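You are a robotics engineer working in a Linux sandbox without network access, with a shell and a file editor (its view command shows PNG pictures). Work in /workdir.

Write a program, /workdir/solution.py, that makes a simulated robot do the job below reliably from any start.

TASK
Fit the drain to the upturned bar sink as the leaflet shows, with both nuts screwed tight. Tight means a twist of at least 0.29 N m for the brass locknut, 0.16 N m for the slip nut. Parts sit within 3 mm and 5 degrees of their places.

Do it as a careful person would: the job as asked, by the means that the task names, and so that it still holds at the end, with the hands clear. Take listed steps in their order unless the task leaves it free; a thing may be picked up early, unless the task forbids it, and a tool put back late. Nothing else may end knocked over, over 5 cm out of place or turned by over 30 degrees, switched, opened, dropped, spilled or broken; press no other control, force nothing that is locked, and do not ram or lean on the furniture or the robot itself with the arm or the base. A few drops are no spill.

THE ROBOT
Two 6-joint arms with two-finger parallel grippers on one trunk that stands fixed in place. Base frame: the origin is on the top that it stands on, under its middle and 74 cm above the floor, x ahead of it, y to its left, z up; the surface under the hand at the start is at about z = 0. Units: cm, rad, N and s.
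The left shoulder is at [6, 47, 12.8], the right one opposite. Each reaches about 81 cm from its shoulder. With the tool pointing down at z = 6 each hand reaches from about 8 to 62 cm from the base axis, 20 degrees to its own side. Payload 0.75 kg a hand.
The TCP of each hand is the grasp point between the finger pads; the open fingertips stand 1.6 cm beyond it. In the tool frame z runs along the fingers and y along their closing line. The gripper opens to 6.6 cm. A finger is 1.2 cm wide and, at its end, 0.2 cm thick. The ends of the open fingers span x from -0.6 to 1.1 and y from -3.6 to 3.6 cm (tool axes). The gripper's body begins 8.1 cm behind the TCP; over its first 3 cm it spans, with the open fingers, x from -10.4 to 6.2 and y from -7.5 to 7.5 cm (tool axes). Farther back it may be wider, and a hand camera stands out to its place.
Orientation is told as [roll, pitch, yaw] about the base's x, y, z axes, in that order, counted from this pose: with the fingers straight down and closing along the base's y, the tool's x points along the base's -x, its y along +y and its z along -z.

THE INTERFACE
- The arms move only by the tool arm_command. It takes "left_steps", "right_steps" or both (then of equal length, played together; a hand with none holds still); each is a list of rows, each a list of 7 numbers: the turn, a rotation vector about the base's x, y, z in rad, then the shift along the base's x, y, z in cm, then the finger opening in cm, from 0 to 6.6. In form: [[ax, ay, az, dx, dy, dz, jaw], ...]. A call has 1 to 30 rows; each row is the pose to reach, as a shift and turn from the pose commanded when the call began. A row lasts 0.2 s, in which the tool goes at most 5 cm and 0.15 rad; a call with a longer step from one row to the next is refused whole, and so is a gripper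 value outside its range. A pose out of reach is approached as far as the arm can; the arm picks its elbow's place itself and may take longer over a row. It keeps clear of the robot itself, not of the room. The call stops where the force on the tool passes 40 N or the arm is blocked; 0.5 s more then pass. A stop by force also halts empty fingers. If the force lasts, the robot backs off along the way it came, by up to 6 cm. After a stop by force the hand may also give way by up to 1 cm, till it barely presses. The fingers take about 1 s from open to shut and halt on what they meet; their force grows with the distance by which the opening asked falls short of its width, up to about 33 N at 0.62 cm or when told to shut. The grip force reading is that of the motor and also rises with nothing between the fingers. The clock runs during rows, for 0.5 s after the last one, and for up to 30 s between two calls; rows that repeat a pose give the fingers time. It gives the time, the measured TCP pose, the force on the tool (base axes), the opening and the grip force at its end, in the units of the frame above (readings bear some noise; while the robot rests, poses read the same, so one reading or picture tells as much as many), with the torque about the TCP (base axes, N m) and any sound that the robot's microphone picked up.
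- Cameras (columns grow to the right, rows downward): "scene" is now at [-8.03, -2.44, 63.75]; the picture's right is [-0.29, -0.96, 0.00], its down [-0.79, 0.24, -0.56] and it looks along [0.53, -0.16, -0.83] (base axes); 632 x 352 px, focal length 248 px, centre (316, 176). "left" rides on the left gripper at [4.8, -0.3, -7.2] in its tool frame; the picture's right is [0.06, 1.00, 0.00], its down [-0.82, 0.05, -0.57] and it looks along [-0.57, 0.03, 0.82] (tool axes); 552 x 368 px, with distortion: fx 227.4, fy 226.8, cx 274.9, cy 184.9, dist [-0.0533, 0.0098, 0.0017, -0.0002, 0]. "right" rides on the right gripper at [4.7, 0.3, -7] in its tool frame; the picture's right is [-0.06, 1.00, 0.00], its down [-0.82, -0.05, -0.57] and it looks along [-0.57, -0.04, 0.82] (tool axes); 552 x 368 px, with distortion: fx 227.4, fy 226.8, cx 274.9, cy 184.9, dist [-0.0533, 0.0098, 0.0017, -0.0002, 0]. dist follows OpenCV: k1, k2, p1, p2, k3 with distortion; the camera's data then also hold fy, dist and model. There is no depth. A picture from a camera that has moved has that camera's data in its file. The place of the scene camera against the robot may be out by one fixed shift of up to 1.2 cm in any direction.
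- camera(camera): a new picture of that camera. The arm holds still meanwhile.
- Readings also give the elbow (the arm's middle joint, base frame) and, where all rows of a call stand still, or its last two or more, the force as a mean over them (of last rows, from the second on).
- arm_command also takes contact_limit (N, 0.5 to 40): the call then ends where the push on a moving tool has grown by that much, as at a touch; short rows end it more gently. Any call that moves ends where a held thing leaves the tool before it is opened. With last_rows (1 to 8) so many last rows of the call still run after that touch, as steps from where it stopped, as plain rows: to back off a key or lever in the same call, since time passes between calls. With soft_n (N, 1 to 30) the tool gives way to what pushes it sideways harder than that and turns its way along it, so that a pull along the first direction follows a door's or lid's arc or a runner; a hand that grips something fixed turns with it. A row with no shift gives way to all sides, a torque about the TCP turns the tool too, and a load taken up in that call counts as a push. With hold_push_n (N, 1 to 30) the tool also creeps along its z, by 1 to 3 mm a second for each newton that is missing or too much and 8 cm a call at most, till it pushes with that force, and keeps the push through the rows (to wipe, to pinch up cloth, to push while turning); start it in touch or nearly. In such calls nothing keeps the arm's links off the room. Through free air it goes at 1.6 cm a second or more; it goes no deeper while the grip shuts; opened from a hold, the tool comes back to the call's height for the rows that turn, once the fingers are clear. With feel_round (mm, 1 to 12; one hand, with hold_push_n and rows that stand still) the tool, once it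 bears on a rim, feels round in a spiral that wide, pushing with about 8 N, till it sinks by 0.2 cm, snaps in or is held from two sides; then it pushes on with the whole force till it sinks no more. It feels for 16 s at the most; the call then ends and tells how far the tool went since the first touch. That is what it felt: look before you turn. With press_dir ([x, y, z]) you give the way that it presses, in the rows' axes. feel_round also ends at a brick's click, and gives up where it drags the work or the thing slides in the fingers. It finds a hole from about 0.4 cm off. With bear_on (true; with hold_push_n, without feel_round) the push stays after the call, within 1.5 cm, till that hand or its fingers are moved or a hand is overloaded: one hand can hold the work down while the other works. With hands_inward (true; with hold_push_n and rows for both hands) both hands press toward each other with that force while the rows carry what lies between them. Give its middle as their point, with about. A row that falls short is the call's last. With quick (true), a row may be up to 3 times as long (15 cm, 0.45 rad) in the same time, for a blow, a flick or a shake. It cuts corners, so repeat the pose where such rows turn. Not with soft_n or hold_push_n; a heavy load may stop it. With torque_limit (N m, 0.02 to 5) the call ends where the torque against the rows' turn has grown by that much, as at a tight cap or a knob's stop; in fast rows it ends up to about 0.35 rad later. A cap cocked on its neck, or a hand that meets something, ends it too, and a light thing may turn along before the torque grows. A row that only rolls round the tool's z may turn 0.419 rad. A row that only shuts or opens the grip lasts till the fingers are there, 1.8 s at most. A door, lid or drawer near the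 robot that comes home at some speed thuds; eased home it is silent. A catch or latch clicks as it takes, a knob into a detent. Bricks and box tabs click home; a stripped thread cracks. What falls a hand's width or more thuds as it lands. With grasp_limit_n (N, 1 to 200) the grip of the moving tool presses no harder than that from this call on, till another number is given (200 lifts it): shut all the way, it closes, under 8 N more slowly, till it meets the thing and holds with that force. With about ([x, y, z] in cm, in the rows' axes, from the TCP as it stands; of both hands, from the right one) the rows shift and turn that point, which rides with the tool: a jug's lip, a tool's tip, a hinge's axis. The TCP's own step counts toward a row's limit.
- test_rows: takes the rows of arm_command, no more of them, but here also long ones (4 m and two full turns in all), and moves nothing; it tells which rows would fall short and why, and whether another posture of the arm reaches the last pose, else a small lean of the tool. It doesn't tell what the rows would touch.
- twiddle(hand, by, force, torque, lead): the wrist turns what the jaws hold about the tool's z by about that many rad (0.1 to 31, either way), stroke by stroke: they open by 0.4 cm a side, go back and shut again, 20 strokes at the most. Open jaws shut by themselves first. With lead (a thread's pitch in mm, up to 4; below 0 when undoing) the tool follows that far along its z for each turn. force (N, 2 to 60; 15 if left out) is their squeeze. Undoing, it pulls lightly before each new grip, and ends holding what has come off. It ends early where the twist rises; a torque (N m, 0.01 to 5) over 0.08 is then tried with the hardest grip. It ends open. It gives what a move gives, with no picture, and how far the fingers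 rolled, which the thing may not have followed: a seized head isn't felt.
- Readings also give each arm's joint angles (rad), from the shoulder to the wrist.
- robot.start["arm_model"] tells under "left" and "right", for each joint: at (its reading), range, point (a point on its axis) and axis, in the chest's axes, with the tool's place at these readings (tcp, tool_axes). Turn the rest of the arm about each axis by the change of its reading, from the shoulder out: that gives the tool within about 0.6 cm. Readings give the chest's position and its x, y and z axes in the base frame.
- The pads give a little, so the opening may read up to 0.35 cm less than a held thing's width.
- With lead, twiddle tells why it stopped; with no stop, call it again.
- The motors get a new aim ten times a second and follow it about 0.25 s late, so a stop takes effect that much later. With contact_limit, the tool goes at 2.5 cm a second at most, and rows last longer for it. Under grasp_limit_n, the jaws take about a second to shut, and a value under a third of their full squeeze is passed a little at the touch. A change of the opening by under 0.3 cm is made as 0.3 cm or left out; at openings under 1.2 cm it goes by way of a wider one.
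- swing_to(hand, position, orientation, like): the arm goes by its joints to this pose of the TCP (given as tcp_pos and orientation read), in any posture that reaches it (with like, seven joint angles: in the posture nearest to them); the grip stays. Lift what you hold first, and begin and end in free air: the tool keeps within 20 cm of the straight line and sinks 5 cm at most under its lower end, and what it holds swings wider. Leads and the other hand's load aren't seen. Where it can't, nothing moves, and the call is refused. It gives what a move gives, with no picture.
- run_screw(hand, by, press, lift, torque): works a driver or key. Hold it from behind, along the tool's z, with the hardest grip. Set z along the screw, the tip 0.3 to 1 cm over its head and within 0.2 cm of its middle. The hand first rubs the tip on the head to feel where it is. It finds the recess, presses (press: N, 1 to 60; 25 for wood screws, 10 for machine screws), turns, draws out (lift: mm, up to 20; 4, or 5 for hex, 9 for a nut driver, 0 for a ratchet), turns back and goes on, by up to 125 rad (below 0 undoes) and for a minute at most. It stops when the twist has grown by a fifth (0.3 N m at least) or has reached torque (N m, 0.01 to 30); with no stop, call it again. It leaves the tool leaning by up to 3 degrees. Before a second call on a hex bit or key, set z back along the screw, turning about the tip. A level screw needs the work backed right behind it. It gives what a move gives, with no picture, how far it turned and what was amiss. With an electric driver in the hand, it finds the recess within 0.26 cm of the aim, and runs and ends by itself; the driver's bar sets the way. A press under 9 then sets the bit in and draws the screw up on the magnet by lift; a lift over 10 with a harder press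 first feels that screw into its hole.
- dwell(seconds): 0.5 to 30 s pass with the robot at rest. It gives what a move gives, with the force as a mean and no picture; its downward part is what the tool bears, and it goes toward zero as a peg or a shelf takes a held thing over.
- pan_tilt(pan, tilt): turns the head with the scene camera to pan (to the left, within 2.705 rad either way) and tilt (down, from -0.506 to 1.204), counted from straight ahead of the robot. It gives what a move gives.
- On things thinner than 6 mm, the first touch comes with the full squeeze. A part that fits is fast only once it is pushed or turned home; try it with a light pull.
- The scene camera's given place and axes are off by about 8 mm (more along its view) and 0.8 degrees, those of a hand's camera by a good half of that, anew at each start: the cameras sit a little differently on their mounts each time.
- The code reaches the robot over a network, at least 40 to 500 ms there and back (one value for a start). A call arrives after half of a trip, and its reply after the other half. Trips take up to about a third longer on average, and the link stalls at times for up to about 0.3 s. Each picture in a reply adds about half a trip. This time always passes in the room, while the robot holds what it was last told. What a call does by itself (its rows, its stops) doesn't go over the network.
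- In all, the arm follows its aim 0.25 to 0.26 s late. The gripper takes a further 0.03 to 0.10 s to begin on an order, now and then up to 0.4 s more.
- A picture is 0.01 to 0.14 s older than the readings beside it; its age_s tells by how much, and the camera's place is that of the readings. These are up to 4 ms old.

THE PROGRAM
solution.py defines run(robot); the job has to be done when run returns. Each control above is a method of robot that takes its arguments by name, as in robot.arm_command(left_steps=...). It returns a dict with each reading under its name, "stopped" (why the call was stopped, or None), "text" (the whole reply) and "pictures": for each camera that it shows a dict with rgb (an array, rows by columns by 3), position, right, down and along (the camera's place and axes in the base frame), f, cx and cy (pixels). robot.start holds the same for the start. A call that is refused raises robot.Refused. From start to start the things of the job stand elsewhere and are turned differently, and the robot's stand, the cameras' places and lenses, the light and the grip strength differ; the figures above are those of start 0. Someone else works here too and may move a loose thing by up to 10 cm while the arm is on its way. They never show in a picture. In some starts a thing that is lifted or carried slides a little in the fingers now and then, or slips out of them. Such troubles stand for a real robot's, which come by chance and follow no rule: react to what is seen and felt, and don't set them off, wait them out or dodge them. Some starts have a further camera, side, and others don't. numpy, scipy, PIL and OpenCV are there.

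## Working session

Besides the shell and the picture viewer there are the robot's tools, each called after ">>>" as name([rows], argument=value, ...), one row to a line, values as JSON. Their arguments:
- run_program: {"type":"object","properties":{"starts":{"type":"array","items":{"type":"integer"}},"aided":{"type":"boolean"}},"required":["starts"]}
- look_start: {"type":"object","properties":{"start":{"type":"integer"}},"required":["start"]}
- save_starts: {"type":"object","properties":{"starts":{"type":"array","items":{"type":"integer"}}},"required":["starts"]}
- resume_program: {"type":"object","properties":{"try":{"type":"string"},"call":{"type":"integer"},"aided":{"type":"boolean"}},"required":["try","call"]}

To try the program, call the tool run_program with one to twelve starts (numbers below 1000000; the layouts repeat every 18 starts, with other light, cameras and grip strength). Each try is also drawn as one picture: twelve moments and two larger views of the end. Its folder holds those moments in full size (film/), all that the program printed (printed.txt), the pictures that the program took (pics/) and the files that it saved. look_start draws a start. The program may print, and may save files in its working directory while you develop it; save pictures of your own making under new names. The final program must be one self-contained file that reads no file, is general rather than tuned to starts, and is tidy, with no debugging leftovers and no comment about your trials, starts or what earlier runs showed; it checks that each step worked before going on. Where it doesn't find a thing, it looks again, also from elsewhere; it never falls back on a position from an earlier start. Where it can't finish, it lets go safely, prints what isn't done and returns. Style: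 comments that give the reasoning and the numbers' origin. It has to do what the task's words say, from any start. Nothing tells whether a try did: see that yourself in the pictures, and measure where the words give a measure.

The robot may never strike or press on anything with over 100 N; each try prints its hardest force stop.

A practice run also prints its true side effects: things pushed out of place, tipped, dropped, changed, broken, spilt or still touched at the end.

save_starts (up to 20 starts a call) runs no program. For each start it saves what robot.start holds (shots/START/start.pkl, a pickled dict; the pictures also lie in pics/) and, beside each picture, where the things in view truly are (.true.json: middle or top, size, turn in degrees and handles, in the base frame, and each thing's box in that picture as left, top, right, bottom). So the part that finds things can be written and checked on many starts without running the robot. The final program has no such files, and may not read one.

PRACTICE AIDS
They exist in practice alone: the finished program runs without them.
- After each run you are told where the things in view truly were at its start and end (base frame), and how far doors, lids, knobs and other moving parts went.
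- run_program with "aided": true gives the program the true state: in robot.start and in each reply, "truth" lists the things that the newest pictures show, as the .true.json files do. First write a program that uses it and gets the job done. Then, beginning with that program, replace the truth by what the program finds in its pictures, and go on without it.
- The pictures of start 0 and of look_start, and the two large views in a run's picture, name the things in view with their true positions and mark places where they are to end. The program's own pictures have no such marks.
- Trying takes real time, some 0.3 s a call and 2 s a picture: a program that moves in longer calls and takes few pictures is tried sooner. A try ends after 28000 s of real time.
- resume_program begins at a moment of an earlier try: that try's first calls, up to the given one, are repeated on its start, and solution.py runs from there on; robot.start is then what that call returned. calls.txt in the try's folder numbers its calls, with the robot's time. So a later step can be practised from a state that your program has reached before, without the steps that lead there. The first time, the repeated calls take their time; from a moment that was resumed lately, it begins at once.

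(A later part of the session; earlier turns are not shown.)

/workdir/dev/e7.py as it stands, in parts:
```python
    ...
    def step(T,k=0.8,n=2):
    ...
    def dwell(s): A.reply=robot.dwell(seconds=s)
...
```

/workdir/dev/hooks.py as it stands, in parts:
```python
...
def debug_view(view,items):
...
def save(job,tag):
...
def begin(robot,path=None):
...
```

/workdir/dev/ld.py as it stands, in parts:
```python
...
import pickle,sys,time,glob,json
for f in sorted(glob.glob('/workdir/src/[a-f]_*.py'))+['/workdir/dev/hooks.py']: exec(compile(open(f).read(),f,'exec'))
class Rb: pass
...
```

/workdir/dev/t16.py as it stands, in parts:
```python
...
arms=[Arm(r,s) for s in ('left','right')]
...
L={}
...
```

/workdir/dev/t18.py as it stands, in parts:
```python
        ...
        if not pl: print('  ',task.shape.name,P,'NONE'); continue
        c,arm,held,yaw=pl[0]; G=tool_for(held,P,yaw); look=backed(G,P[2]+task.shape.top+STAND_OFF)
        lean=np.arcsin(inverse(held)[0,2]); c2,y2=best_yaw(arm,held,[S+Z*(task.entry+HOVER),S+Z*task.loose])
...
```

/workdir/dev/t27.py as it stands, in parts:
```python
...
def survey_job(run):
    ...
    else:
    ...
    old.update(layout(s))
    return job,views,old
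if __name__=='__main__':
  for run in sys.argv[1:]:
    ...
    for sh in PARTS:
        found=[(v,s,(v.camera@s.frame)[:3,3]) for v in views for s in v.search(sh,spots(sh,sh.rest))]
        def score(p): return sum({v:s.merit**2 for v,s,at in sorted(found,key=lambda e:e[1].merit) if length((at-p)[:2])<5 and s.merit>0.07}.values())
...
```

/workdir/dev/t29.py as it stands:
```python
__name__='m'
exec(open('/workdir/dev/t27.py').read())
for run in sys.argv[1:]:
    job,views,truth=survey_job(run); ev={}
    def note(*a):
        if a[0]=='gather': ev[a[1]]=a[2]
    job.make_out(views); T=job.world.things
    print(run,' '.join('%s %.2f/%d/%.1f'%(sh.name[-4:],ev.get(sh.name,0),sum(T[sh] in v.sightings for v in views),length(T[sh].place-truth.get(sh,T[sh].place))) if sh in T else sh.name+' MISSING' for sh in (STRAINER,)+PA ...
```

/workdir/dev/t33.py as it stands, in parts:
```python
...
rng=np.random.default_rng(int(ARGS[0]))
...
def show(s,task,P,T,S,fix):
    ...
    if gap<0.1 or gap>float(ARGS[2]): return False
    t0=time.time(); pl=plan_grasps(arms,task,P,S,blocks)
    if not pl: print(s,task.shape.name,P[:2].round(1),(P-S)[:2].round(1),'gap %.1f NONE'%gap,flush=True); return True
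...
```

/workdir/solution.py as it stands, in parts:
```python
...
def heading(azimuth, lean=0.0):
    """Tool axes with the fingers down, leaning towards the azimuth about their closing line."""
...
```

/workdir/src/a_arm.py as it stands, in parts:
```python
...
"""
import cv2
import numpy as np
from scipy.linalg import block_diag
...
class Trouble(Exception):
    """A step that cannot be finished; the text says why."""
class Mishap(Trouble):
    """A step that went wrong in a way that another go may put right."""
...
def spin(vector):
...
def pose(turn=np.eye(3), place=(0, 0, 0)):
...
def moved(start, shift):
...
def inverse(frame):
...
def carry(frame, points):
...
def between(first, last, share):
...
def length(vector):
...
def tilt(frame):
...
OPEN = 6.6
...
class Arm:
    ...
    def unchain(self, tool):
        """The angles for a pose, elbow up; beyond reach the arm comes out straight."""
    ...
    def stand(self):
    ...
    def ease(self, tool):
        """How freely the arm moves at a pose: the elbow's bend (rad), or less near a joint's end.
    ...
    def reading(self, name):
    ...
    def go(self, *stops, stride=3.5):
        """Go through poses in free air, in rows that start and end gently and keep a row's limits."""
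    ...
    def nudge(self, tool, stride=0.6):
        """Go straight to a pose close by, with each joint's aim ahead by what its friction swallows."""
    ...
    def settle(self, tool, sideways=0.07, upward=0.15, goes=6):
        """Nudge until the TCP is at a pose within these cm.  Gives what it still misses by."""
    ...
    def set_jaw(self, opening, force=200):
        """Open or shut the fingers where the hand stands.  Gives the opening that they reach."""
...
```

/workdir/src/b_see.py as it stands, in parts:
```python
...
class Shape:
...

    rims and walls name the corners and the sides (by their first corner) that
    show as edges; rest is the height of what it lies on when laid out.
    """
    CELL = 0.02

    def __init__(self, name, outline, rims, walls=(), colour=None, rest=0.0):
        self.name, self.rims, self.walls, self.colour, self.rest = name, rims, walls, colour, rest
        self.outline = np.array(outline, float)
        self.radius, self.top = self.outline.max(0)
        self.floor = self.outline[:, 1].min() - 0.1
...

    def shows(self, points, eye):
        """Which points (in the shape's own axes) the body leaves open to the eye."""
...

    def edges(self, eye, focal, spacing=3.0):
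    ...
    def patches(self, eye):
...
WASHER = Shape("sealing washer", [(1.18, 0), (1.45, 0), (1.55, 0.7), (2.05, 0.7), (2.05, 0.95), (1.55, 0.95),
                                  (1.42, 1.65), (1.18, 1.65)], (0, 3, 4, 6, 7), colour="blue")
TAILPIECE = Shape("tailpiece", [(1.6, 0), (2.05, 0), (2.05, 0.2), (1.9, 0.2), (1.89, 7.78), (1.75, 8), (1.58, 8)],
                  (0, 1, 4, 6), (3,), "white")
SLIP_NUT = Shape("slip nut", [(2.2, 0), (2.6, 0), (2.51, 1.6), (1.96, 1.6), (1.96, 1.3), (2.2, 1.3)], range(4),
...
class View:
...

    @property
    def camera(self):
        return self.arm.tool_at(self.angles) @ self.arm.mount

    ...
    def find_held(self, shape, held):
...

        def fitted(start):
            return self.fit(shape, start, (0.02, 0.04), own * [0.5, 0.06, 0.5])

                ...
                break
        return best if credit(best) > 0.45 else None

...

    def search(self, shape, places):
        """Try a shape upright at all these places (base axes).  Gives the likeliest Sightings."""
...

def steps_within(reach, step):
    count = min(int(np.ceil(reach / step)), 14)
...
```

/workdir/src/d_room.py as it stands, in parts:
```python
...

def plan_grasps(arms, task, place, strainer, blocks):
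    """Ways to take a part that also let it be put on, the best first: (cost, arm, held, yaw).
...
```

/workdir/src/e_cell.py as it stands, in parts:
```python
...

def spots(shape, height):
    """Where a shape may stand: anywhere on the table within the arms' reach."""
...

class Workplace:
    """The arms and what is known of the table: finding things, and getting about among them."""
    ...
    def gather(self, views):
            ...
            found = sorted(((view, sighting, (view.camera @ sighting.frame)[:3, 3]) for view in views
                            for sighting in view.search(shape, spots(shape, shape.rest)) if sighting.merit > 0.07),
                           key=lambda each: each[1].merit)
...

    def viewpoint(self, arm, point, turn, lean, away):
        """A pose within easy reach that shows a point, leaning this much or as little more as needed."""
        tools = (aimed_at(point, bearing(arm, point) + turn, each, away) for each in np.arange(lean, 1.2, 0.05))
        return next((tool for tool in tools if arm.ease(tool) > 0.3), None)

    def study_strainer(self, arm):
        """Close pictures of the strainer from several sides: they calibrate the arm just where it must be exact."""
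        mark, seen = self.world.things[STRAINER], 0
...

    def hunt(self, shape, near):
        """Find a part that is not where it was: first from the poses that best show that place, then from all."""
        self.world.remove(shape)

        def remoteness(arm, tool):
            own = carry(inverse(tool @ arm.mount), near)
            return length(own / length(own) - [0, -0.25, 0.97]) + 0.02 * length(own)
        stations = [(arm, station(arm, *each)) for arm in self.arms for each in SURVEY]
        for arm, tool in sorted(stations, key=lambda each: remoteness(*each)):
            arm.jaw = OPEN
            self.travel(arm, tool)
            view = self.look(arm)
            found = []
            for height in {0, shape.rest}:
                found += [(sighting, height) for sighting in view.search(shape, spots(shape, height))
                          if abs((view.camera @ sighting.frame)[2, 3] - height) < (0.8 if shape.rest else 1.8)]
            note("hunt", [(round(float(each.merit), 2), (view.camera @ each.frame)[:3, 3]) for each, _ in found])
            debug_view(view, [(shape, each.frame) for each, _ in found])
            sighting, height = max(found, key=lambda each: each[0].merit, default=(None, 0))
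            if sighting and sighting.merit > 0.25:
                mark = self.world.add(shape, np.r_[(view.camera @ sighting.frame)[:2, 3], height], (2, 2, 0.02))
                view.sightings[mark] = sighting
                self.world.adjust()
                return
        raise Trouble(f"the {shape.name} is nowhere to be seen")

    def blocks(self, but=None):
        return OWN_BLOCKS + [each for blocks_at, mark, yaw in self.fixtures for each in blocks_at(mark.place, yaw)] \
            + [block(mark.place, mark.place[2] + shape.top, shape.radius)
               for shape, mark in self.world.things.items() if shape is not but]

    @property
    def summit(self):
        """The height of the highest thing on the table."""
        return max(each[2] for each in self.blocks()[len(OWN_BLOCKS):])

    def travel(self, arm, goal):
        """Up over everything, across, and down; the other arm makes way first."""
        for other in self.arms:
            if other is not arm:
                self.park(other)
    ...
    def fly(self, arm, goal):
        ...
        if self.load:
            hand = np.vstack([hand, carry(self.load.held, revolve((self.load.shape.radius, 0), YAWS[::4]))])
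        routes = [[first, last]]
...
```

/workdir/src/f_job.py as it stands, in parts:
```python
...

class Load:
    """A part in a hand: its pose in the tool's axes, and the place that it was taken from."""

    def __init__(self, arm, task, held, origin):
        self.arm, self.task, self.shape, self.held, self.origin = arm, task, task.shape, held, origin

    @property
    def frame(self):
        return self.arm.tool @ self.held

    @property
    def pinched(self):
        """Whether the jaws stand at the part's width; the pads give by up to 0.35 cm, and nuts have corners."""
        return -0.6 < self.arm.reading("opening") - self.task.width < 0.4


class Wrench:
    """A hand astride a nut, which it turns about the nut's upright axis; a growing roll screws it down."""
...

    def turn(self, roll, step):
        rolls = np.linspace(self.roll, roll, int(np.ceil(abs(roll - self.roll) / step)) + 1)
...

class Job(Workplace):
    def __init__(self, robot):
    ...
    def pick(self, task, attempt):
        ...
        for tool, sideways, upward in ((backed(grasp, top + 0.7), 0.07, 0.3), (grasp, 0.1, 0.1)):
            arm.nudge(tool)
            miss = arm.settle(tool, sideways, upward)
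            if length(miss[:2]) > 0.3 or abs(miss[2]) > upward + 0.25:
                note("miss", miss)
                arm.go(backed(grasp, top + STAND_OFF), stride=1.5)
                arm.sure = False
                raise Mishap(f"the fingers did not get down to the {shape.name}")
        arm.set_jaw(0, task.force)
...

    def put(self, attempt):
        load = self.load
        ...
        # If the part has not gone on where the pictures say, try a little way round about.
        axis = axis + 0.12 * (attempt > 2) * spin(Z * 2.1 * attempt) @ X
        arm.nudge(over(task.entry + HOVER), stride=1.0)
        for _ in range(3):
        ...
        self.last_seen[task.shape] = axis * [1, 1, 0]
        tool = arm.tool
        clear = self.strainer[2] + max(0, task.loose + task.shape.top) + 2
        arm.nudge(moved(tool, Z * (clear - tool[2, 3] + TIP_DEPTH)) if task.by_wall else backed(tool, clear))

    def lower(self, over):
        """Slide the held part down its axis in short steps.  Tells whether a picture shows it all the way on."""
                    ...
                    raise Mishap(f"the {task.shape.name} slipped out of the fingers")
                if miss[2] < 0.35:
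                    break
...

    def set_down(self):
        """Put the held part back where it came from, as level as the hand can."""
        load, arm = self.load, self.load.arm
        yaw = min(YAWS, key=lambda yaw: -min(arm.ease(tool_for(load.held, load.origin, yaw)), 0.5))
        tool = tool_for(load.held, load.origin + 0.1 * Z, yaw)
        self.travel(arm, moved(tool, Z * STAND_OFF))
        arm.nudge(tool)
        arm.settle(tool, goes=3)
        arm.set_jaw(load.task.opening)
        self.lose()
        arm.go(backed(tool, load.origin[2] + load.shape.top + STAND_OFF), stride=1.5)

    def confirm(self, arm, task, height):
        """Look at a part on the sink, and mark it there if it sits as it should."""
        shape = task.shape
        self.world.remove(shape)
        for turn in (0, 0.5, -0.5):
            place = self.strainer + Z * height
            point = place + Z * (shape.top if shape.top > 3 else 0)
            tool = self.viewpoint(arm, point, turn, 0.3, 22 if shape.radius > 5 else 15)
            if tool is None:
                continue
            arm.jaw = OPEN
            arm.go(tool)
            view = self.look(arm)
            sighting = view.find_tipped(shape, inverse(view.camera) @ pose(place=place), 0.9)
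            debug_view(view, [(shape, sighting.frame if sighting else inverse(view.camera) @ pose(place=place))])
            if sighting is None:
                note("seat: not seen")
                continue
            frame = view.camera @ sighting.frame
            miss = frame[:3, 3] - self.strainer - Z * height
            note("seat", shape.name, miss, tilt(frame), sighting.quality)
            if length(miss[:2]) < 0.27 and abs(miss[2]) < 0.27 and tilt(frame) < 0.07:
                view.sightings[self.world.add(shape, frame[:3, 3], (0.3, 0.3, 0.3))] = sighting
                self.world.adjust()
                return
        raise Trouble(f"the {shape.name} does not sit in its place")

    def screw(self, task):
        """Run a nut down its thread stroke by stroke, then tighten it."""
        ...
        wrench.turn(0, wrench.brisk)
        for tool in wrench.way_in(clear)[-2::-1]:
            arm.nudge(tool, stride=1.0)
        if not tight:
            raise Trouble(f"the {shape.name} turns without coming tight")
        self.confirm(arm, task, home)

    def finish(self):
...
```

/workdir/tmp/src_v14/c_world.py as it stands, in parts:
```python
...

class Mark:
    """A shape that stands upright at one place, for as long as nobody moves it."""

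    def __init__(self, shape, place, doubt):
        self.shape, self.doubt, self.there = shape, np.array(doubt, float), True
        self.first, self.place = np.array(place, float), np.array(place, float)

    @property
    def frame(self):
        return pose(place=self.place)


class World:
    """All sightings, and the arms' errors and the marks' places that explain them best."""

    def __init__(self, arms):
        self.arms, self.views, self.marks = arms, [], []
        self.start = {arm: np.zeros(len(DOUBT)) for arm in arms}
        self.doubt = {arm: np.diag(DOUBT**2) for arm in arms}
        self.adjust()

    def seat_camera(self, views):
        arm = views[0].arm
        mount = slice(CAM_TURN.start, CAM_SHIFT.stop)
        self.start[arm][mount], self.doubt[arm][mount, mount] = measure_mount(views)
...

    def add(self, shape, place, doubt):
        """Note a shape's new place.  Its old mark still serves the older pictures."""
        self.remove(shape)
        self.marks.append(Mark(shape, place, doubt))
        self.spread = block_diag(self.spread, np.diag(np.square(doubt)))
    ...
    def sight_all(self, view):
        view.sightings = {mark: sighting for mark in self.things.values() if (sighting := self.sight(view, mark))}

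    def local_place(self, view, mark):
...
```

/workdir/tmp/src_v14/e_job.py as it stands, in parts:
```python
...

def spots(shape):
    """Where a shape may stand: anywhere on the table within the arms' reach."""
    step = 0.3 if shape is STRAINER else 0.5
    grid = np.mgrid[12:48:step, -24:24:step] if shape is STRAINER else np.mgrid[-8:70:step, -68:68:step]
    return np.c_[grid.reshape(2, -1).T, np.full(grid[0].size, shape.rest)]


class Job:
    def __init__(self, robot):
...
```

```bash
cd /workdir; for r in 017_start41 017_start45 017_start51 016_start20; do echo == $r; grep -B7 -A6 "MISHAP the pressure cup slipped\|MISHAP the slip nut slipped\|MISHAP the right arm" runs/$r/printed.txt | cut -c1-230; done; sed -n 136,143p runs/017_start51/calls.txt | cut -c1-200
```

```text
== 017_start41
      truth c124 friction ring [27.6, -4.9, 11.7] 0
  [c127 618s] seat friction ring [-0.017  0.198  0.184] 0.01 0.905
  [c127 618s] CHECKPOINT 2
  [c127 618s] plan pressure cup [ 46.85  -42.088  -0.016] right 0.121 0.1 1.571
  [c138 650s] grip pressure cup [-0.013 -0.043 -0.091] [-0.043 -0.084 -0.1  ] 5.55 18.2
  [c139 653s] STOPPED arm_command stopped in row 6 (right hand): the held thing left the tool; the commanded pose is now the measured one t: 277.7 | left_tcp_pos: [31.29, 42.55, 34.02] | left_orientation: [-0.052, -0.101, 0.016] |
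Going at it again: the pressure cup slipped out of the fingers.
  [c140 655s] MISHAP the pressure cup slipped out of the fingers
  [c143 663s] aim right [ -0.257   2.315 -25.404   2.286   2.584  -0.099] [ 7.548 10.102 -4.122  1.    -2.061  8.462] [-0.897 -0.004 -2.552 -0.354  2.743 -1.114]
  [c145 670s] hunt [(0.6, array([ 46.396, -42.131,   0.116])), (0.03, array([48.828,  5.076,  1.363])), (0.01, array([ 70.021, -64.147,   0.641]))]
  [c145 670s] plan pressure cup [ 46.476 -42.109   0.   ] right 0.12 0.1 1.571
  [c153 694s] grip pressure cup [0.003 0.06  0.022] [-0.018  0.08  -0.118] 5.55 18.6
      truth c154 pressure cup [46.2, -42.4, 6.6] 1
  [c155 702s] held [ 0.017 -0.025 -0.091 -0.002 -0.   ] 0.981
== 017_start45
  [c326 1302s] let go? [ 0.002  0.045 -0.061] 0.005
  [c330 1317s] seat tailpiece [ 0.091 -0.039  0.092] 0.002 0.901
  [c330 1317s] CHECKPOINT 6
  [c330 1317s] plan slip nut [21.545 41.42   0.015] left 0.798 0.4 -2.618
  [c343 1349s] grip slip nut [-0.078  0.042  0.05 ] [-0.157  0.002 -0.06 ] 5.5 12.7
  [c344 1351s] STOPPED arm_command stopped in row 6 (left hand): the held thing left the tool; the commanded pose is now the measured one t: 653.7 | left_tcp_pos: [23.04, 42.42, 6.44] | left_orientation: [0.005, -0.41, -2.669] | l
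Going at it again: the slip nut slipped out of the fingers.
  [c345 1353s] MISHAP the slip nut slipped out of the fingers
  [c348 1362s] aim left [ -1.051   6.562 -12.587   2.62   -4.526   0.513] [ 2.87   6.255 -8.252  3.954  1.867  3.147] [-0.667  2.141  2.306 -1.897 -6.354  0.221]
  [c350 1366s] hunt [(0.7, array([21.582, 41.732, -0.755]))]
  [c350 1367s] plan slip nut [21.738 41.861 -0.001] left 0.759 0.4 -2.618
  [c361 1390s] grip slip nut [-0.061 -0.001  0.057] [0.028 0.029 0.148] 5.15 12.9
      truth c362 slip nut [22.9, 42.8, 5.1] 0
  [c363 1395s] held [-0.022 -0.022  0.102  0.005  0.002] 0.863
== 017_start51
  [c126 532s] plan pressure cup [ 51.196 -20.37   -0.006] right 0.763 0.5 0.524
  [c139 567s] grip pressure cup [ 0.067 -0.042  0.013] [0.139 0.16  0.038] 5.61 18.7
      truth c140 pressure cup [48.7, -21.3, 6.3] 0
  [c141 573s] held [ 0.124  0.022 -0.083  0.002  0.003] 0.997
      truth c142 pressure cup [49.6, -22.3, 2.6] 0
  [c142 580s] STOPPED arm_command stopped in row 8 (right hand): the held thing left the tool; the commanded pose is now the measured one t: 243.8 | left_tcp_pos: [30.47, 43.32, 33.93] | left_orientation: [0.016, -0.085, 0.012] | 
Going at it again: the right arm was stopped on its way (stopped in row 8 (right hand): the held thing left the tool; the commanded pose is now the measured one).
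  [c142 580s] MISHAP the right arm was stopped on its way (stopped in row 8 (right hand): the held thing left the tool; the commanded pose is now the measured one)
  [c145 587s] aim right [  2.37  -13.736  -8.259  -4.863  -4.224   2.96 ] [ 3.628  9.801 -6.317  3.432 -0.636  2.393] [ 0.123  1.346 -2.395 -0.531  1.928 -2.047]
  [c147 593s] hunt [(0.64, array([ 50.177, -22.522,  -0.299])), (0.11, array([ 1.852, -1.787,  1.546]))]
  [c147 593s] plan pressure cup [ 50.058 -22.54   -0.001] right 0.765 0.5 0.524
  [c159 621s] grip pressure cup [0.014 0.052 0.016] [0.108 0.039 0.161] 5.59 17.8
      truth c160 pressure cup [47.6, -23.3, 6.2] 1
  [c161 628s] held [ 0.105  0.007  0.057 -0.005  0.01 ] 0.973
== 016_start20
  [c131 375s] seat friction ring [0.052 0.139 0.08 ] 0.003 0.796
  [c131 376s] CHECKPOINT 2
  [c131 376s] plan pressure cup [ 19.533 -35.862  -0.01 ] right 0.321 0.2 2.793
  [c145 411s] grip pressure cup [0.125 0.088 0.007] [0.173 0.114 0.005] 5.62 19.6
      truth c146 pressure cup [19.6, -37.4, 2.6] 0
  [c146 415s] STOPPED arm_command stopped in row 5 (right hand): the held thing left the tool; the commanded pose is now the measured one t: 273.5 | left_tcp_pos: [31.74, 42.98, 33.92] | left_orientation: [0.049, -0.122, -0.073] |
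Going at it again: the pressure cup slipped out of the fingers.
  [c147 416s] MISHAP the pressure cup slipped out of the fingers
  [c150 423s] aim right [  3.335   5.384 -12.23   -0.424  -1.742   3.188] [10.92   6.714 -8.636 -0.068  1.451  8.499] [-2.629 -2.741  0.73   1.396  0.063 -2.693]
  [c152 427s] hunt [(0.48, array([ 19.506, -37.279,  -0.738]))]
  [c152 427s] plan pressure cup [ 19.812 -37.414  -0.002] right 0.501 0.3 2.793
  [c163 452s] grip pressure cup [-0.098 -0.017  0.03 ] [-0.036  0.003  0.071] 5.62 19.9
      truth c164 pressure cup [20.6, -37.9, 6.6] 1
  [c165 458s] held [ 0.151  0.009  0.    -0.    -0.001] 0.915
136 234.5 s arm_command
137 235.9 s arm_command
138 236.8 s arm_command
139 238.2 s arm_command
140 240.0 s arm_command
141 240.1 s camera
142 243.8 s arm_command
143 245.1 s arm_command
```

```bash
cd /workdir; cp -r src tmp/src_before; python3 - <<'E'
def edit(p,*pairs):
    s=open(p).read()
    for a,b in pairs:
        if isinstance(a,tuple):
            i=s.index(a[0]); j=s.index(a[1],i) if a[1] else len(s); s=s[:i]+b+s[j:]
        else:
            assert s.count(a)==1,(p,a,s.count(a)); s=s.replace(a,b)
    open(p,'w').write(s)

edit('src/b_see.py',
('''    show as edges; rest is the height of what it lies on when laid out.
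''','''    show as edges; rest is the height of what it lies on when laid out; topple is
    the tilt at which it can come to lie after a fall, on its side or against something.
'''),
('''colour=None, rest=0.0):
        self.name, self.rims, self.walls, self.colour, self.rest = name, rims, walls, colour, rest
        self.outline = np.array(outline, float)
''','''colour=None, rest=0.0, topple=0.25):
        self.name, self.rims, self.walls, self.colour = name, rims, walls, colour
        self.rest, self.topple, self.outline = rest, topple, np.array(outline, float)
        self.hull = np.vstack([revolve(corner, np.arange(16) * np.pi / 8) for corner in self.outline])
'''),
('''    def shows(self, points, eye):''','''    def stances(self, fallen):
        """The poses in which the shape may lie on the table, round the origin."""
        if not fallen:
            return [pose(place=Z * height) for height in {0, self.rest}]
        turn = spin(Y * self.topple)
        tipped = pose(turn, -turn @ self.middle * [1, 1, 0] - Z * (self.hull @ turn[2]).min())
        return [pose(spin(Z * azimuth)) @ tipped for azimuth in np.arange(0, 2 * np.pi, np.pi / (8 if self.topple > 1 else 4))]

    def shows(self, points, eye):'''),
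('''(0, 3, 4, 6, 7), colour="blue")''','''(0, 3, 4, 6, 7), colour="blue", topple=0.8)'''),
('''(0, 1, 4, 6), (3,), "white")''','''(0, 1, 4, 6), (3,), "white", topple=1.59)'''),
('''            return self.fit(shape, start, (0.02, 0.04), own * [0.5, 0.06, 0.5])''','''            return self.fit(shape, start, (0.02, 0.025), own * [0.5, 0.06, 0.5])'''),
('''        return best if credit(best) > 0.45 else None''','''        return best if credit(best) > 0.45 and best.share > 0.22 else None'''),
(('    def search(self, shape, places):','def steps_within'),'''    def search(self, shape, places, stance):
        """Try a shape in one stance at all these places on the table.  Gives the likeliest Sightings."""
        to_camera = inverse(self.camera)
        eye, middles = self.camera[:3, 3], places + carry(stance, shape.middle)
        places = places[(sample(self.free, self.project(carry(to_camera, middles))) > 0) & (length(middles - eye) < 70)]
        away = length((eye - places)[:, :2])
        turns = Rotation.from_rotvec(np.arctan2(*(eye - places)[:, 1::-1].T)[:, None] * Z).as_matrix()
        scores = np.zeros(len(places))
        # Turned to face the camera, the shape looks the same from all places that are equally far from under it.
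        for band in np.unique(np.round(away / 4)):
            chosen = np.flatnonzero(np.round(away / 4) == band)
            own_eye = carry(inverse(stance), [4 * band + 0.1, 0, eye[2]])
            axes = (to_camera[:3, :3] @ turns[chosen]).transpose(0, 2, 1)

            def placed(points):
                return carry(stance, points) @ axes + carry(to_camera, places[chosen])[:, None]
            if shape.colour:
                body, beside = (sample(self.colours[shape.colour] * self.free, self.project(placed(points))).sum(1)
                                / max(len(points), 1) for points in shape.patches(own_eye))
                scores[chosen] = body - beside
            else:
                points, tangents = shape.edges(own_eye, self.focal[0], 7)
                normals = self.normals(placed(points), tangents @ stance[:3, :3].T @ axes)
                scores[chosen] = self.edge_score(self.project(placed(points)), normals)
        results = []
        while len(places) and scores.max() > 0.25 and len(results) < 3:
            best = scores.argmax()
            guess = to_camera @ pose(turns[best], places[best]) @ stance
            guess, score = self.slide(shape, guess, 0.7, 0.06 * length(guess[:3, 3]))
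            sighting = self.fit(shape, guess, 0.15 if tilt(stance) else 0.04)
            if sighting:
                sighting.merit = score * sighting.quality * scores[best] * min(1, sighting.share / 0.55)
            results.append(sighting)
            scores[length(places - places[best]) < shape.radius] = 0
        return list(filter(None, results))


'''))

edit('src/c_world.py',
(('class Mark:','class World:'),'''class Mark:
    """A shape at one place, for as long as nobody moves it.  It stands upright unless it has fallen."""

    def __init__(self, shape, place, doubt, turn=None):
        self.shape, self.doubt, self.there = shape, np.array(doubt, float), True
        self.first, self.place = np.array(place, float), np.array(place, float)
        self.fallen, self.turn = turn is not None, np.eye(3) if turn is None else turn

    @property
    def frame(self):
        return pose(self.turn, self.place)

    @property
    def top(self):
        return carry(self.frame, self.shape.hull)[:, 2].max()

    @property
    def drum(self):
        """The upright drum round it, as an obstacle."""
        middle = carry(self.frame, self.shape.middle)
        return block(middle, self.top, length((carry(self.frame, self.shape.hull) - middle)[:, :2]).max())


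'''),
('''    def add(self, shape, place, doubt):''','''    def add(self, shape, place, doubt, turn=None):'''),
('''Mark(shape, place, doubt))''','''Mark(shape, place, doubt, turn))'''),
('''        view.sightings = {mark: sighting for mark in self.things.values() if (sighting := self.sight(view, mark))}
''','''        """Only what stands upright serves to calibrate, since only its tilt is known."""
        view.sightings = {mark: sighting for mark in self.things.values()
                          if not mark.fallen and (sighting := self.sight(view, mark))}
'''))

edit('src/d_room.py',
(('def plan_grasps(',None),'''def grasp_on(frame, held, yaw):
    return frame @ tool_for(held, 0 * Z, yaw)


def plan_grasps(arms, task, mark, strainer, blocks):
    """Ways to take a part that also let it be put on, the best first: (cost, arm, held, yaw, opening).

    The sink lies at the edge of both arms' reach, so the hand mostly has to lean
    there; since the part must stay upright, it is picked with that same lean.
    """
    place, hand, plans = mark.place, hand_points(task.opening), []
    ends = [strainer + Z * (task.entry + HOVER), strainer + Z * task.loose]
    # Beyond the sink stands the leaflet, leaning back: the hand reaches past a part there as little as it can.
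    limit = max(place[0] + 3, strainer[0] + 12)
    # Likewise sideways past the arms' feet, where a wall may be.
    side_limit = max(abs(place[1]) + 3, 56)
    for arm in (arm for arm in arms if length((place - arm.shoulder)[:2]) < 75):
        # Over the sink, the forearm would pass too near what is already fitted.
        crossing = 3.0 * ((place[1] - strainer[1]) * arm.shoulder[1] < 0)
        # A pipe that lies on its side is taken nearly across, and then set up by a hand that is nearly level.
        for lean in np.arange(-0.5, 0.81 + 0.3 * tilt(mark.frame), 0.1):
            for side in (-1, 1) if task.by_wall else (1,):
                held = task.held(lean, side, place[2])
                base = crossing + best_yaw(arm, held, ends)[0]
                for yaw in YAWS if base < np.inf else ():
                    tool = grasp_on(mark.frame, held, yaw)
                    points = carry(tool, hand)
                    cost = base + 3 * (np.pi - tilt(tool))**2 + reach_cost(arm.ease(tool))
                    if cost < np.inf and points[:, 2].min() > -0.1:
                        cost += 0.08 * max((points[:, 0] - 0.3 * points[:, 2]).max() - limit, 0)**2
                        cost += 0.03 * max(np.abs(points[:, 1]).max() - side_limit, 0)**2
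                        plans.append((cost + 0.03 * arm.unchain(tool)[5]**2, arm, held, yaw))
    ranked = []
    for cost, arm, held, yaw in sorted(plans, key=lambda plan: plan[0]):
        if len(ranked) > 5 and cost > sorted(plan[0] for plan in ranked)[3]:
            break
        grasp = grasp_on(mark.frame, held, yaw)
        look = backed(grasp, mark.top + STAND_OFF)
        high = raised(arm, look, strainer[2] + 8)
        tools = [grasp, look, between(look, high, 0.3), between(look, high, 0.6), high]
        room = np.array([elbow_room(arm, tool, hand, blocks) for tool in tools])
        # In a tight corner the jaws open less.
        opening = task.opening if room[0] > 0.7 else task.width + 0.8
        room[0] = elbow_room(arm, grasp, hand_points(opening), blocks)
        # The hand is steered to a millimetre at the part, but only to a centimetre on its way.
        if room[0] > 0.15 and room[1:].min() > 1 and min(arm.ease(tool) for tool in tools) > 0.15:
            cost += 4 * (np.maximum(1 - room / [3, 4, 4, 4, 4], 0)**2).sum() + task.opening - opening
            ranked.append((cost, arm, held, yaw, opening))
    return sorted(ranked, key=lambda plan: plan[0])
'''))

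edit('src/e_cell.py',
(('def spots(shape, height):','class Workplace'),'''def spots(shape):
    """Where a shape may stand: the sink between the arms, a part anywhere within their reach."""
    if shape is STRAINER:
        return lattice(np.arange(12, 48, 0.3), np.arange(-24, 24, 0.3), 0)
    return lattice(np.arange(-8, 70, 0.5), np.arange(-68, 68, 0.5), 0)


'''),
('''view.search(shape, spots(shape, shape.rest)) if sighting.merit > 0.07),''','''view.search(shape, spots(shape), pose(place=Z * shape.rest))
                            if sighting.merit > 0.07),'''),
(('    def viewpoint(self','    def study_strainer'),'''    def viewpoint(self, arm, point, turn, lean, away):
        """A pose that shows a point, leaning this much, or as little more as reach and room need."""
        hand, blocks = hand_points(OPEN), self.blocks()
        tools = (aimed_at(point, bearing(arm, point) + turn, each, away) for each in np.arange(lean, 1.2, 0.05))
        return next((tool for tool in tools if arm.ease(tool) > 0.3 and elbow_room(arm, tool, hand, blocks) > 2), None)

'''),
(('    def hunt(self','    @property\n    def summit'),'''    def hunt(self, shape, near):
        """Find a part that is not where it was: first from the poses that best show that place, then from all."""
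        self.world.remove(shape)

        def remoteness(arm, tool):
            own = carry(inverse(tool @ arm.mount), near)
            return length(own / length(own) - [0, -0.25, 0.97]) + 0.02 * length(own)
        stations = [(arm, station(arm, *each)) for arm in self.arms for each in SURVEY]
        for arm, tool in sorted(stations, key=lambda each: remoteness(*each)):
            arm.jaw = OPEN
            self.travel(arm, tool)
            if self.spot(self.look(arm), shape):
                return
        raise Trouble(f"the {shape.name} is nowhere to be seen")

    def spot(self, view, shape):
        """Mark a part if this picture shows it anywhere on the table, upright or fallen over."""
        found = []
        for fallen in (False, True):
            for stance in shape.stances(fallen):
                for sighting in view.search(shape, spots(shape), stance):
                    frame = view.camera @ sighting.frame
                    # From afar a height is good to 1.8 cm; a large ring's to 0.8 cm, which tells rack from table.
                    if abs(frame[2, 3] - stance[2, 3]) < (0.8 if shape.rest else 1.8) and self.vacant(shape, frame[:3, 3]) \\
                            and (tilt(frame) > 0.12 or not fallen):
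                        found.append((sighting.merit - 0.08 * fallen, sighting, stance, fallen))
        merit, sighting, stance, fallen = max(found, key=lambda each: each[0], default=(0, None, None, False))
        note("spot", shape.name, [(round(float(each[0]), 2), each[3], (view.camera @ each[1].frame)[:3, 3], (view.camera @ each[1].frame)[:3, 2]) for each in sorted(found, key=lambda each: -each[0])[:4]])
        debug_view(view, [(shape, sighting.frame)] if sighting else [])
        if merit < 0.25:
            return False
        # Along the line of sight, to the height at which it must lie.
        eye, frame = view.camera[:3, 3], view.camera @ sighting.frame
        place = eye + (frame[:3, 3] - eye) * (stance[2, 3] - eye[2]) / (frame[2, 3] - eye[2])
        mark = self.world.add(shape, place, (2, 2, 0.02), frame[:3, :3] if fallen else None)
        if not fallen:
            view.sightings[mark] = sighting
            self.world.adjust()
        return True

    def blocks(self, but=None):
        return OWN_BLOCKS + [each for blocks_at, mark, yaw in self.fixtures for each in blocks_at(mark.place, yaw)] \\
            + [mark.drum for shape, mark in self.world.things.items() if shape is not but]

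'''),
('''            hand = np.vstack([hand, carry(self.load.held, revolve((self.load.shape.radius, 0), YAWS[::4]))])''',
'''            hand = np.vstack([hand, carry(self.load.held, self.load.shape.hull[::2])])'''))

edit('src/f_job.py',
(('class Load:','    @property\n    def pinched'),'''class Load:
    """A part in a hand: its pose in the tool's axes as planned and as last seen, and the pose that it was taken from."""

    def __init__(self, arm, task, held, origin):
        self.arm, self.task, self.shape, self.origin = arm, task, task.shape, origin
        self.planned = self.held = held

    @property
    def frame(self):
        return self.arm.tool @ self.held

    @property
    def expected(self):
        """The pose as last seen, less what the pads rule out: a shift along their closing line, or a droop."""
        return nudged(self.planned, self.shape, difference(self.planned, self.held, self.shape) * [1, 0, 1, 0, 1])

'''),
(('class Job(Workplace):','    def put(self, attempt):'),'''def persist(step, *arguments):
    """Do a step; after a mishap, have another go from how things then stand."""
    for attempt in range(GOES):
        try:
            return step(*arguments)
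        except Mishap as mishap:
            note("MISHAP", mishap)
            if attempt == GOES - 1:
                raise Trouble(f"{mishap}, and {GOES} goes have not helped") from None
            print(f"Going at it again: {mishap}.")


class Job(Workplace):
    def __init__(self, robot):
        super().__init__(robot)
        self.last_seen, self.picks, self.puts = {}, Counter(), Counter()

    def prepare(self):
        self.survey()
        for arm in self.arms[::-1]:
            persist(self.study_strainer, arm)
        # Nothing is put on before all the parts are known to be there.
        for shape in PARTS:
            if shape not in self.world.things:
                persist(self.hunt, shape, self.strainer * [1, 1, 0])

    def fit(self, task):
        """Bring one part to its place."""
        if self.load and not self.load.pinched:
            self.lose()
        if not self.load:
            self.pick(task)
        arm = self.load.arm
        self.put()
        if not persist(self.confirm, arm, task, task.rest):
            self.world.remove(task.shape)
            raise Mishap(f"the {task.shape.name} is not on the strainer")

    def lose(self):
        self.last_seen[self.load.shape] = self.load.frame[:3, 3] * [1, 1, 0]
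        self.load = None

    def sight_part(self, view, mark):
        """A part's pose by a close picture, or None if it is not there as marked."""
        if not mark.fallen:
            return pose(place=self.world.local_place(view, mark)) if mark in view.sightings else None
        # From afar, the two ends of a fallen part are easily taken for one another.
        ends = [mark.frame] + [nudged(mark.frame, mark.shape, [0, 0, 0, np.pi, 0])] * (mark.shape is TAILPIECE)
        found = [view.find_tipped(mark.shape, inverse(view.camera) @ end, 1.5) for end in ends]
        note("ends", [each and (each.quality, (view.camera @ each.frame)[:3, 2]) for each in found])
        best = max(filter(None, found), key=lambda sighting: sighting.quality, default=None)
        if best and best is not found[0]:
            frame = view.camera @ best.frame
            self.world.add(mark.shape, frame[:3, 3], mark.doubt, frame[:3, :3])
            raise Mishap(f"the {mark.shape.name} lies the other way round")
        return view.camera @ best.frame if best else None

    def pick(self, task):
        shape = task.shape
        if shape not in self.world.things:
            self.hunt(shape, self.last_seen[shape])
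        mark = self.world.things[shape]
        plans = plan_grasps(self.arms, task, mark, self.strainer, self.blocks(but=shape))
        if not plans:
            raise Trouble(f"no hand can take the {shape.name} where it lies")
        # A grasp that has failed twice gives way to the next best.
        cost, arm, held, yaw, arm.jaw = plans[self.picks[shape] // 2 % len(plans)]
        self.picks[shape] += 1
        note("plan", shape.name, mark.place, arm.side, cost, np.arctan2(*inverse(held)[::2, 2] * [1, -1]), yaw, arm.jaw, mark.fallen)
        opening, clear = arm.jaw, mark.top + STAND_OFF
        self.travel(arm, backed(grasp_on(mark.frame, held, yaw), clear))
        view = self.look(arm)
        self.last_seen[shape] = mark.place.copy()
        frame = self.sight_part(view, mark)
        if frame is None or mark.fallen:
            debug_view(view, [(shape, inverse(view.camera) @ (mark.frame if frame is None else frame))])
        if frame is None:
            self.world.remove(shape)
            raise Mishap(f"the {shape.name} is not where it was")
        grasp = grasp_on(frame, held, yaw)
        for tool, sideways, upward in ((backed(grasp, mark.top + 0.7), 0.07, 0.3), (grasp, 0.1, 0.1)):
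            arm.nudge(tool)
            miss = arm.settle(tool, sideways, upward)
            if length(miss[:2]) > 0.3 or abs(miss[2]) > upward + 0.25:
                note("miss", miss)
                arm.go(backed(grasp, clear), stride=1.5)
                arm.sure = False
                raise Mishap(f"the fingers did not get down to the {shape.name}")
        arm.set_jaw(0, task.force)
        note("grip", shape.name, miss, arm.tool[:3, 3] - grasp[:3, 3], arm.reading("opening"), arm.reading("grasp_force"))
        self.world.remove(shape)
        load = Load(arm, task, held, frame)
        if not load.pinched:
            arm.set_jaw(opening)
            arm.go(backed(grasp, clear), stride=1.5)
            raise Mishap(f"the fingers missed the {shape.name}")
        self.load = load
        # Straight up if the arm can, since that is the way that brushes against nothing.
        lifted = moved(grasp, Z * (backed(grasp, clear) - grasp)[2, 3])
        arm.go(lifted if arm.ease(lifted) > 0.17 else backed(grasp, clear), stride=1.5)
        self.check_load(self.look(arm))

    def check_load(self, view):
        """Measure how the part sits in the fingers now.  Gives how far it has slid, in cm."""
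        load, mount = self.load, self.load.arm.mount
        if not load.pinched:
            debug_view(view, [])
            raise Mishap(f"the {load.shape.name} slipped out of the fingers")
        sighting = view.find_held(load.shape, load.expected)
        debug_view(view, [(load.shape, sighting.frame if sighting else inverse(mount) @ load.held)])
        # Where the strainer hides the part, the jaws alone vouch for it.
        if sighting is None:
            note("held not seen")
            return 0.0
        before, load.held = load.held, mount @ sighting.frame
        note("held", difference(before, load.held, load.shape), sighting.quality)
        return stray(before, load.held, load.shape)

'''),
('''    def put(self, attempt):''','''    def put(self):'''),
('''        axis = axis + 0.12 * (attempt > 2) * spin(Z * 2.1 * attempt) @ X
''','''        self.puts[task.shape] += 1
        axis = axis + 0.12 * (self.puts[task.shape] > 2) * spin(Z * 2.1 * self.puts[task.shape]) @ X
'''),
(('''        tool = arm.tool
        clear = self.strainer[2]''','    def lower('),'''        self.world.add(task.shape, self.strainer + Z * task.rest, (0.3, 0.3, 0.3))
        # Out along the fingers till they are over everything; straight up where one of them is inside a ring.
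        tool, clear = arm.tool, self.summit + 2
        arm.nudge(moved(tool, Z * (backed(tool, clear) - tool)[2, 3]) if task.by_wall else backed(tool, clear))

'''),
('''                if miss[2] < 0.35:''','''                if miss[2] < 0.29:'''),
(('    def set_down(self):','    def screw('),'''    def set_down(self):
        """Put the held part back as it lay."""
        load, arm = self.load, self.load.arm
        tools = [moved(grasp_on(load.origin, load.held, yaw), 0.1 * Z) for yaw in YAWS]
        hand, blocks = hand_points(load.task.opening), self.blocks()
        tool = max(tools, key=lambda tool: min(arm.ease(tool) / 0.3, elbow_room(arm, tool, hand, blocks),
                                               carry(tool, hand)[:, 2].min() + 1))
        self.travel(arm, moved(tool, Z * STAND_OFF))
        arm.nudge(tool)
        arm.settle(tool, goes=3)
        arm.set_jaw(load.task.opening)
        self.lose()
        arm.go(backed(tool, load.origin[2, 3] + load.shape.top + STAND_OFF), stride=1.5)

    def confirm(self, arm, task, height):
        """Tells whether a part shows on the sink; Trouble if it does, but from no side at its height and level."""
        shape, mark, seen = task.shape, self.world.things[task.shape], False
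        for turn, lean in ((0, 0.3), (0.5, 0.3), (-0.5, 0.3), (0, 0.7)):
            point = mark.place + Z * (shape.top if shape.top > 3 else 0)
            tool = self.viewpoint(arm, point, turn, lean, 22 if shape.radius > 5 else 15)
            if tool is None:
                continue
            arm.jaw = OPEN
            self.travel(arm, tool)
            view = self.look(arm)
            sighting = view.sightings.get(mark) or view.find_tipped(shape, inverse(view.camera) @ mark.frame, 0.9)
            debug_view(view, [(shape, sighting.frame if sighting else inverse(view.camera) @ mark.frame)])
            if sighting is None:
                note("seat: not seen")
                continue
            frame, seen = view.camera @ sighting.frame, True
            miss = frame[:3, 3] - self.strainer - Z * height
            note("seat", shape.name, miss, tilt(frame), sighting.quality, mark in view.sightings)
            # The task's 3 mm and 5 degrees; sideways the strainer itself keeps a part that is down within 1.5 mm.
            if length(miss[:2]) < 0.35 and abs(miss[2]) < 0.27 and tilt(frame) < 0.07:
                return True
        if seen:
            raise Trouble(f"the {shape.name} does not sit in its place")
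        return False

'''),
('''            arm.nudge(tool)
            note("in", arm.settle(tool, goes=3))
        self.world.remove(shape)
''','''            arm.nudge(tool)
            miss = arm.settle(tool, goes=3)
            note("in", miss)
        if length(miss) > 0.4:
            wrench.leave(clear)
            raise Mishap(f"the fingers did not get astride the {shape.name}")
'''),
('''        for tool in wrench.way_in(clear)[-2::-1]:
            arm.nudge(tool, stride=1.0)
        if not tight:
            raise Trouble(f"the {shape.name} turns without coming tight")
        self.confirm(arm, task, home)
''','''        wrench.leave(clear)
        self.world.add(shape, wrench.place, (0.3, 0.3, 0.3))
        if not tight:
            raise Mishap(f"the {shape.name} turns without coming tight")
        if not persist(self.confirm, arm, task, home):
            raise Trouble(f"the {shape.name} is not to be seen on its thread")
'''),
('''    def turn(self, roll, step):''','''    def leave(self, clear):
        for tool in self.way_in(clear)[-2::-1]:
            self.arm.nudge(tool, stride=1.0)

    def turn(self, roll, step):'''),
('''
class Load:''','''
GOES = 7


class Load:'''))
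edit('src/a_arm.py',('import cv2\n','from collections import Counter\n\nimport cv2\n'))
E
cat > dev/r1.py <<'E'
def report(job):
    for sh,m in job.world.things.items(): note(sh.name,m.place,sum(m in v.sightings for v in job.world.views))
def work(job,first=0,screwed=True):
    try:
        for k,task in list(enumerate(TASKS))[first:]:
            if k>first or screwed:
                persist(job.fit,task); save(job,'%d'%(k+1))
            if task.thread: persist(job.screw,task); save(job,'%ds'%(k+1))
        print('ALL DONE'); note('ALL DONE')
    except Trouble as t:
        print('TROUBLE',t); note('TROUBLE',t); save(job,'trouble')
    job.finish()
def run(robot):
    job=begin(robot)
    job.prepare(); report(job); save(job,'0')
    work(job)
E
python3 - <<'E'
p='/workdir/dev/hooks.py'; s=open(p).read()
s=s.replace("""    return job
""","""    for m in job.world.marks:
        if not hasattr(m,'turn'): m.turn,m.fallen=np.eye(3),False
    if not hasattr(job,'picks'): job.picks,job.puts=Counter(),Counter()
    return job
""")
open(p,'w').write(s)
E
sed -i 's/plan_grasps(arms,task,P,S,blocks)/plan_grasps(arms,task,Mark(task.shape,P,(1,1,1)),S,blocks)/; s/c,arm,held,yaw=pl\[0\];/c,arm,held,yaw,_=pl[0];/' dev/t33.py dev/t18.py; sed -i 's/spots(sh,sh.rest)/spots(sh),pose(place=Z*sh.rest)/' dev/t27.py
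python3 dev/t33.py 0 3 1.5; python3 dev/t29.py 017_start47 017_start38
```

```text
2 sealing washer [ 30.6 -17.2] [  8.2 -17.2] gap 0.3 right cost 4.5 lean 0.3 room -0.07 (4.8999999999999995,) 2s
15 tailpiece [ 26.1 -14.5] [ -6.3 -19.5] gap 0.5 right cost 1.1 lean 0.5 room 2.31 (5.199999999999999,) 0s
12 locknut [ 41.8 -23.7] [ 14.4 -18.7] gap 1.1 right cost 0.5 lean -0.1 room 2.52 (6.6,) 1s
17 pressure cup [ 31.3 -28.7] [  3.9 -23.7] gap 0.9 right cost 0.0 lean 0.1 room 3.72 (6.6,) 0s
017_start47 iner 0.88/9/0.0 sket 1.98/9/0.5 ring 3.32/9/0.6  cup 1.19/7/0.7 knut 0.84/6/0.7 sher 1.38/4/0.0 iece 0.59/6/0.6  nut 1.85/4/0.6 [np.float64(0.0), np.float64(3.05), np.float64(0.09)]
017_start38 iner 0.48/5/0.1 sket 1.33/6/0.3 ring 3.18/8/0.4  cup 1.12/5/0.0 knut 0.30/5/0.2 sher 1.29/4/0.2 iece 3.55/12/0.3  nut 3.38/5/0.4 [np.float64(0.0), np.float64(0.09), np.float64(0.09)]
```

```bash
cd /workdir; cat > dev/ed.py <<'E'
def edit(p,*pairs):
    p='/workdir/'+p; s=open(p).read()
    for a,b in pairs:
        if isinstance(a,tuple):
            i=s.index(a[0]); j=s.index(a[1],i) if a[1] else len(s); s=s[:i]+b+s[j:]
        else:
            assert s.count(a)==1,(p,a,s.count(a)); s=s.replace(a,b)
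    open(p,'w').write(s)
E
python3 - <<'E'
exec(open('/workdir/dev/ed.py').read())
edit('src/b_see.py',
(('    def stances(self, fallen):','    def shows('),'''    def stances(self):
        """The poses in which the shape may lie on the table, round the origin: upright, or toppled to any side."""
        turn = spin(Y * self.topple)
        toppled = pose(turn, -turn @ self.middle * [1, 1, 0] - Z * (self.hull @ turn[2]).min())
        sides = np.arange(0, 2 * np.pi, np.pi / (8 if self.topple > 1 else 4))
        return [pose(place=Z * height) for height in {0, self.rest}] + [pose(spin(Z * side)) @ toppled for side in sides]

'''))
edit('src/e_cell.py',
(('    def spot(self','    def blocks('),'''    def spot(self, view, shape):
        """Mark a part if this picture shows it anywhere on the table, upright or fallen over."""
        found = []
        for sighting in (each for stance in shape.stances() for each in view.search(shape, spots(shape), stance)):
            frame = view.camera @ sighting.frame
            fallen = tilt(frame) > 0.06 + 2 * np.sqrt(np.trace(sighting.spread[3:, 3:]))
            if not fallen:
                frame = pose(place=carry(frame, shape.middle) - shape.middle)
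            # From afar its depth is good to 1.8 cm: it is moved along the line of sight till it lies on table or rack.
            lowest, sight = carry(frame, shape.hull)[:, 2].min(), frame[:3, 3] - view.camera[:3, 3]
            rise = min(-lowest, shape.rest * (not fallen) - lowest, key=abs)
            if abs(rise) < 1.8 and self.vacant(shape, frame[:3, 3]):
                found.append((sighting.merit - 0.08 * fallen, sighting, fallen, moved(frame, sight * rise / sight[2])))
        merit, sighting, fallen, frame = max(found, key=lambda each: each[0], default=(0, None, False, None))
        note("spot", shape.name, [(round(float(each[0]), 2), bool(each[2]), each[3][:3, 3], each[3][:3, 2]) for each in sorted(found, key=lambda each: -each[0])[:4]])
        debug_view(view, [(shape, sighting.frame)] if sighting else [])
        if merit < 0.25:
            return False
        mark = self.world.add(shape, frame[:3, 3], (2, 2, 0.02), frame[:3, :3] if fallen else None)
        if not fallen:
            view.sightings[mark] = sighting
            self.world.adjust()
        return True

'''))
edit('src/f_job.py',
('''            self.world.remove(shape)
            raise Mishap(f"the {shape.name} is not where it was")''','''            self.world.remove(shape)
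            self.spot(view, shape)
            raise Mishap(f"the {shape.name} is not where it was")'''))
edit('src/d_room.py',
('''            cost += 4 * (np.maximum(1 - room / [3, 4, 4, 4, 4], 0)**2).sum() + task.opening - opening
''','''            cost += 4 * (np.maximum(1 - room / [3, 4, 4, 4, 4], 0)**2).sum() + 8 * max(0.7 - room[0], 0) + task.opening - opening
'''))
E
python3 dev/t33.py 0 0 1.5
cat > dev/r3.py <<'E'
def truth(job,arm,names):
    job.look(arm,learn=False)
    for n in names: note('TRUTH',ROBOT[0].truth.get(n))
def drop(job,task,shift,height):
    persist(job.pick,task); L=job.load; arm=L.arm
    tool=moved(arm.tool,L.origin[:3,3]+shift+Z*height-L.frame[:3,3]); arm.nudge(tool); arm.settle(tool,goes=2)
    arm.set_jaw(task.opening+0.0); job.lose(); arm.go(moved(arm.tool,Z*6)); job.look(arm,learn=False); note('DROPPED',task.shape.name,shift,height)
def knock(job,shape,az):
    m=job.world.things[shape]; arm=min(job.arms,key=lambda a: length(a.shoulder-m.place)); way=spin(Z*az)@X
    t=pose(heading(bearing(arm,m.place),0.1),m.place-way*4+Z*8.3); arm.jaw=0.0
    job.travel(arm,moved(t,Z*5)); arm.go(t,stride=1.5); arm.go(moved(t,way*6.5),stride=1.0); arm.go(moved(t,way*6.5+Z*8)); arm.jaw=OPEN
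    job.last_seen[shape]=m.place.copy(); job.world.remove(shape); job.robot.dwell(seconds=4); note('KNOCKED')
def run(robot):
    job=begin(robot); rng=np.random.default_rng(int(abs(robot.start['left_tcp_pos'][0])*1000))
    job.prepare(); report(job); save(job,'0')
    try:
        knock(job,TAILPIECE,rng.uniform(0,6.28)); persist(job.hunt,TAILPIECE,job.last_seen[TAILPIECE])
        drop(job,TASKS[0],np.array([rng.uniform(-1,1),rng.choice([-1,1])*2.5,0]),3)
        drop(job,TASKS[1],np.array([rng.uniform(-1,1),rng.uniform(-1,1),0]),4)
        drop(job,TASKS[4],np.array([rng.uniform(-1,1),rng.uniform(-1,1),0]),4)
    except Trouble as t: note('SABOTAGE FAILED',t)
    job.picks.clear(); save(job,'sab')
    work(job)
E
python3 - <<'E'
s=open('/workdir/dev/r1.py').read(); i=s.index('def run(')
open('/workdir/dev/hooks.py','a').write(s[:i]); open('/workdir/dev/r1.py','w').write(s[i:])
E
tail -22 dev/hooks.py | head -12
cat > dev/r4.py <<'E'
exec_mode=None
E
python3 - <<'E'
s=open('/workdir/dev/r3.py').read()
# sabotage only in some starts: decided by the layout, for development
open('/workdir/dev/r3.py','w').write(s)
E
dev/mk.sh dev/r3.py; python3 -m pyflakes solution.py 2>/dev/null | head
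```

```text
2 sealing washer [ 30.6 -17.2] [  8.2 -17.2] gap 0.3 right cost 7.2 lean 0.7 room 0.67 (4.8999999999999995,) 2s
def begin(robot,path=None):
    ROBOT[0]=Counted(robot,0)
    if path is None: return Job(ROBOT[0])
    job,ROBOT[0].calls=U(open('/workdir/runs/'+path,'rb')).load()
    for m in job.world.marks:
        if not hasattr(m,'turn'): m.turn,m.fallen=np.eye(3),False
    if not hasattr(job,'picks'): job.picks,job.puts=Counter(),Counter()
    return job
def report(job):
    for sh,m in job.world.things.items(): note(sh.name,m.place,sum(m in v.sightings for v in job.world.views))
def report(job):
    for sh,m in job.world.things.items(): note(sh.name,m.place,sum(m in v.sightings for v in job.world.views))
```

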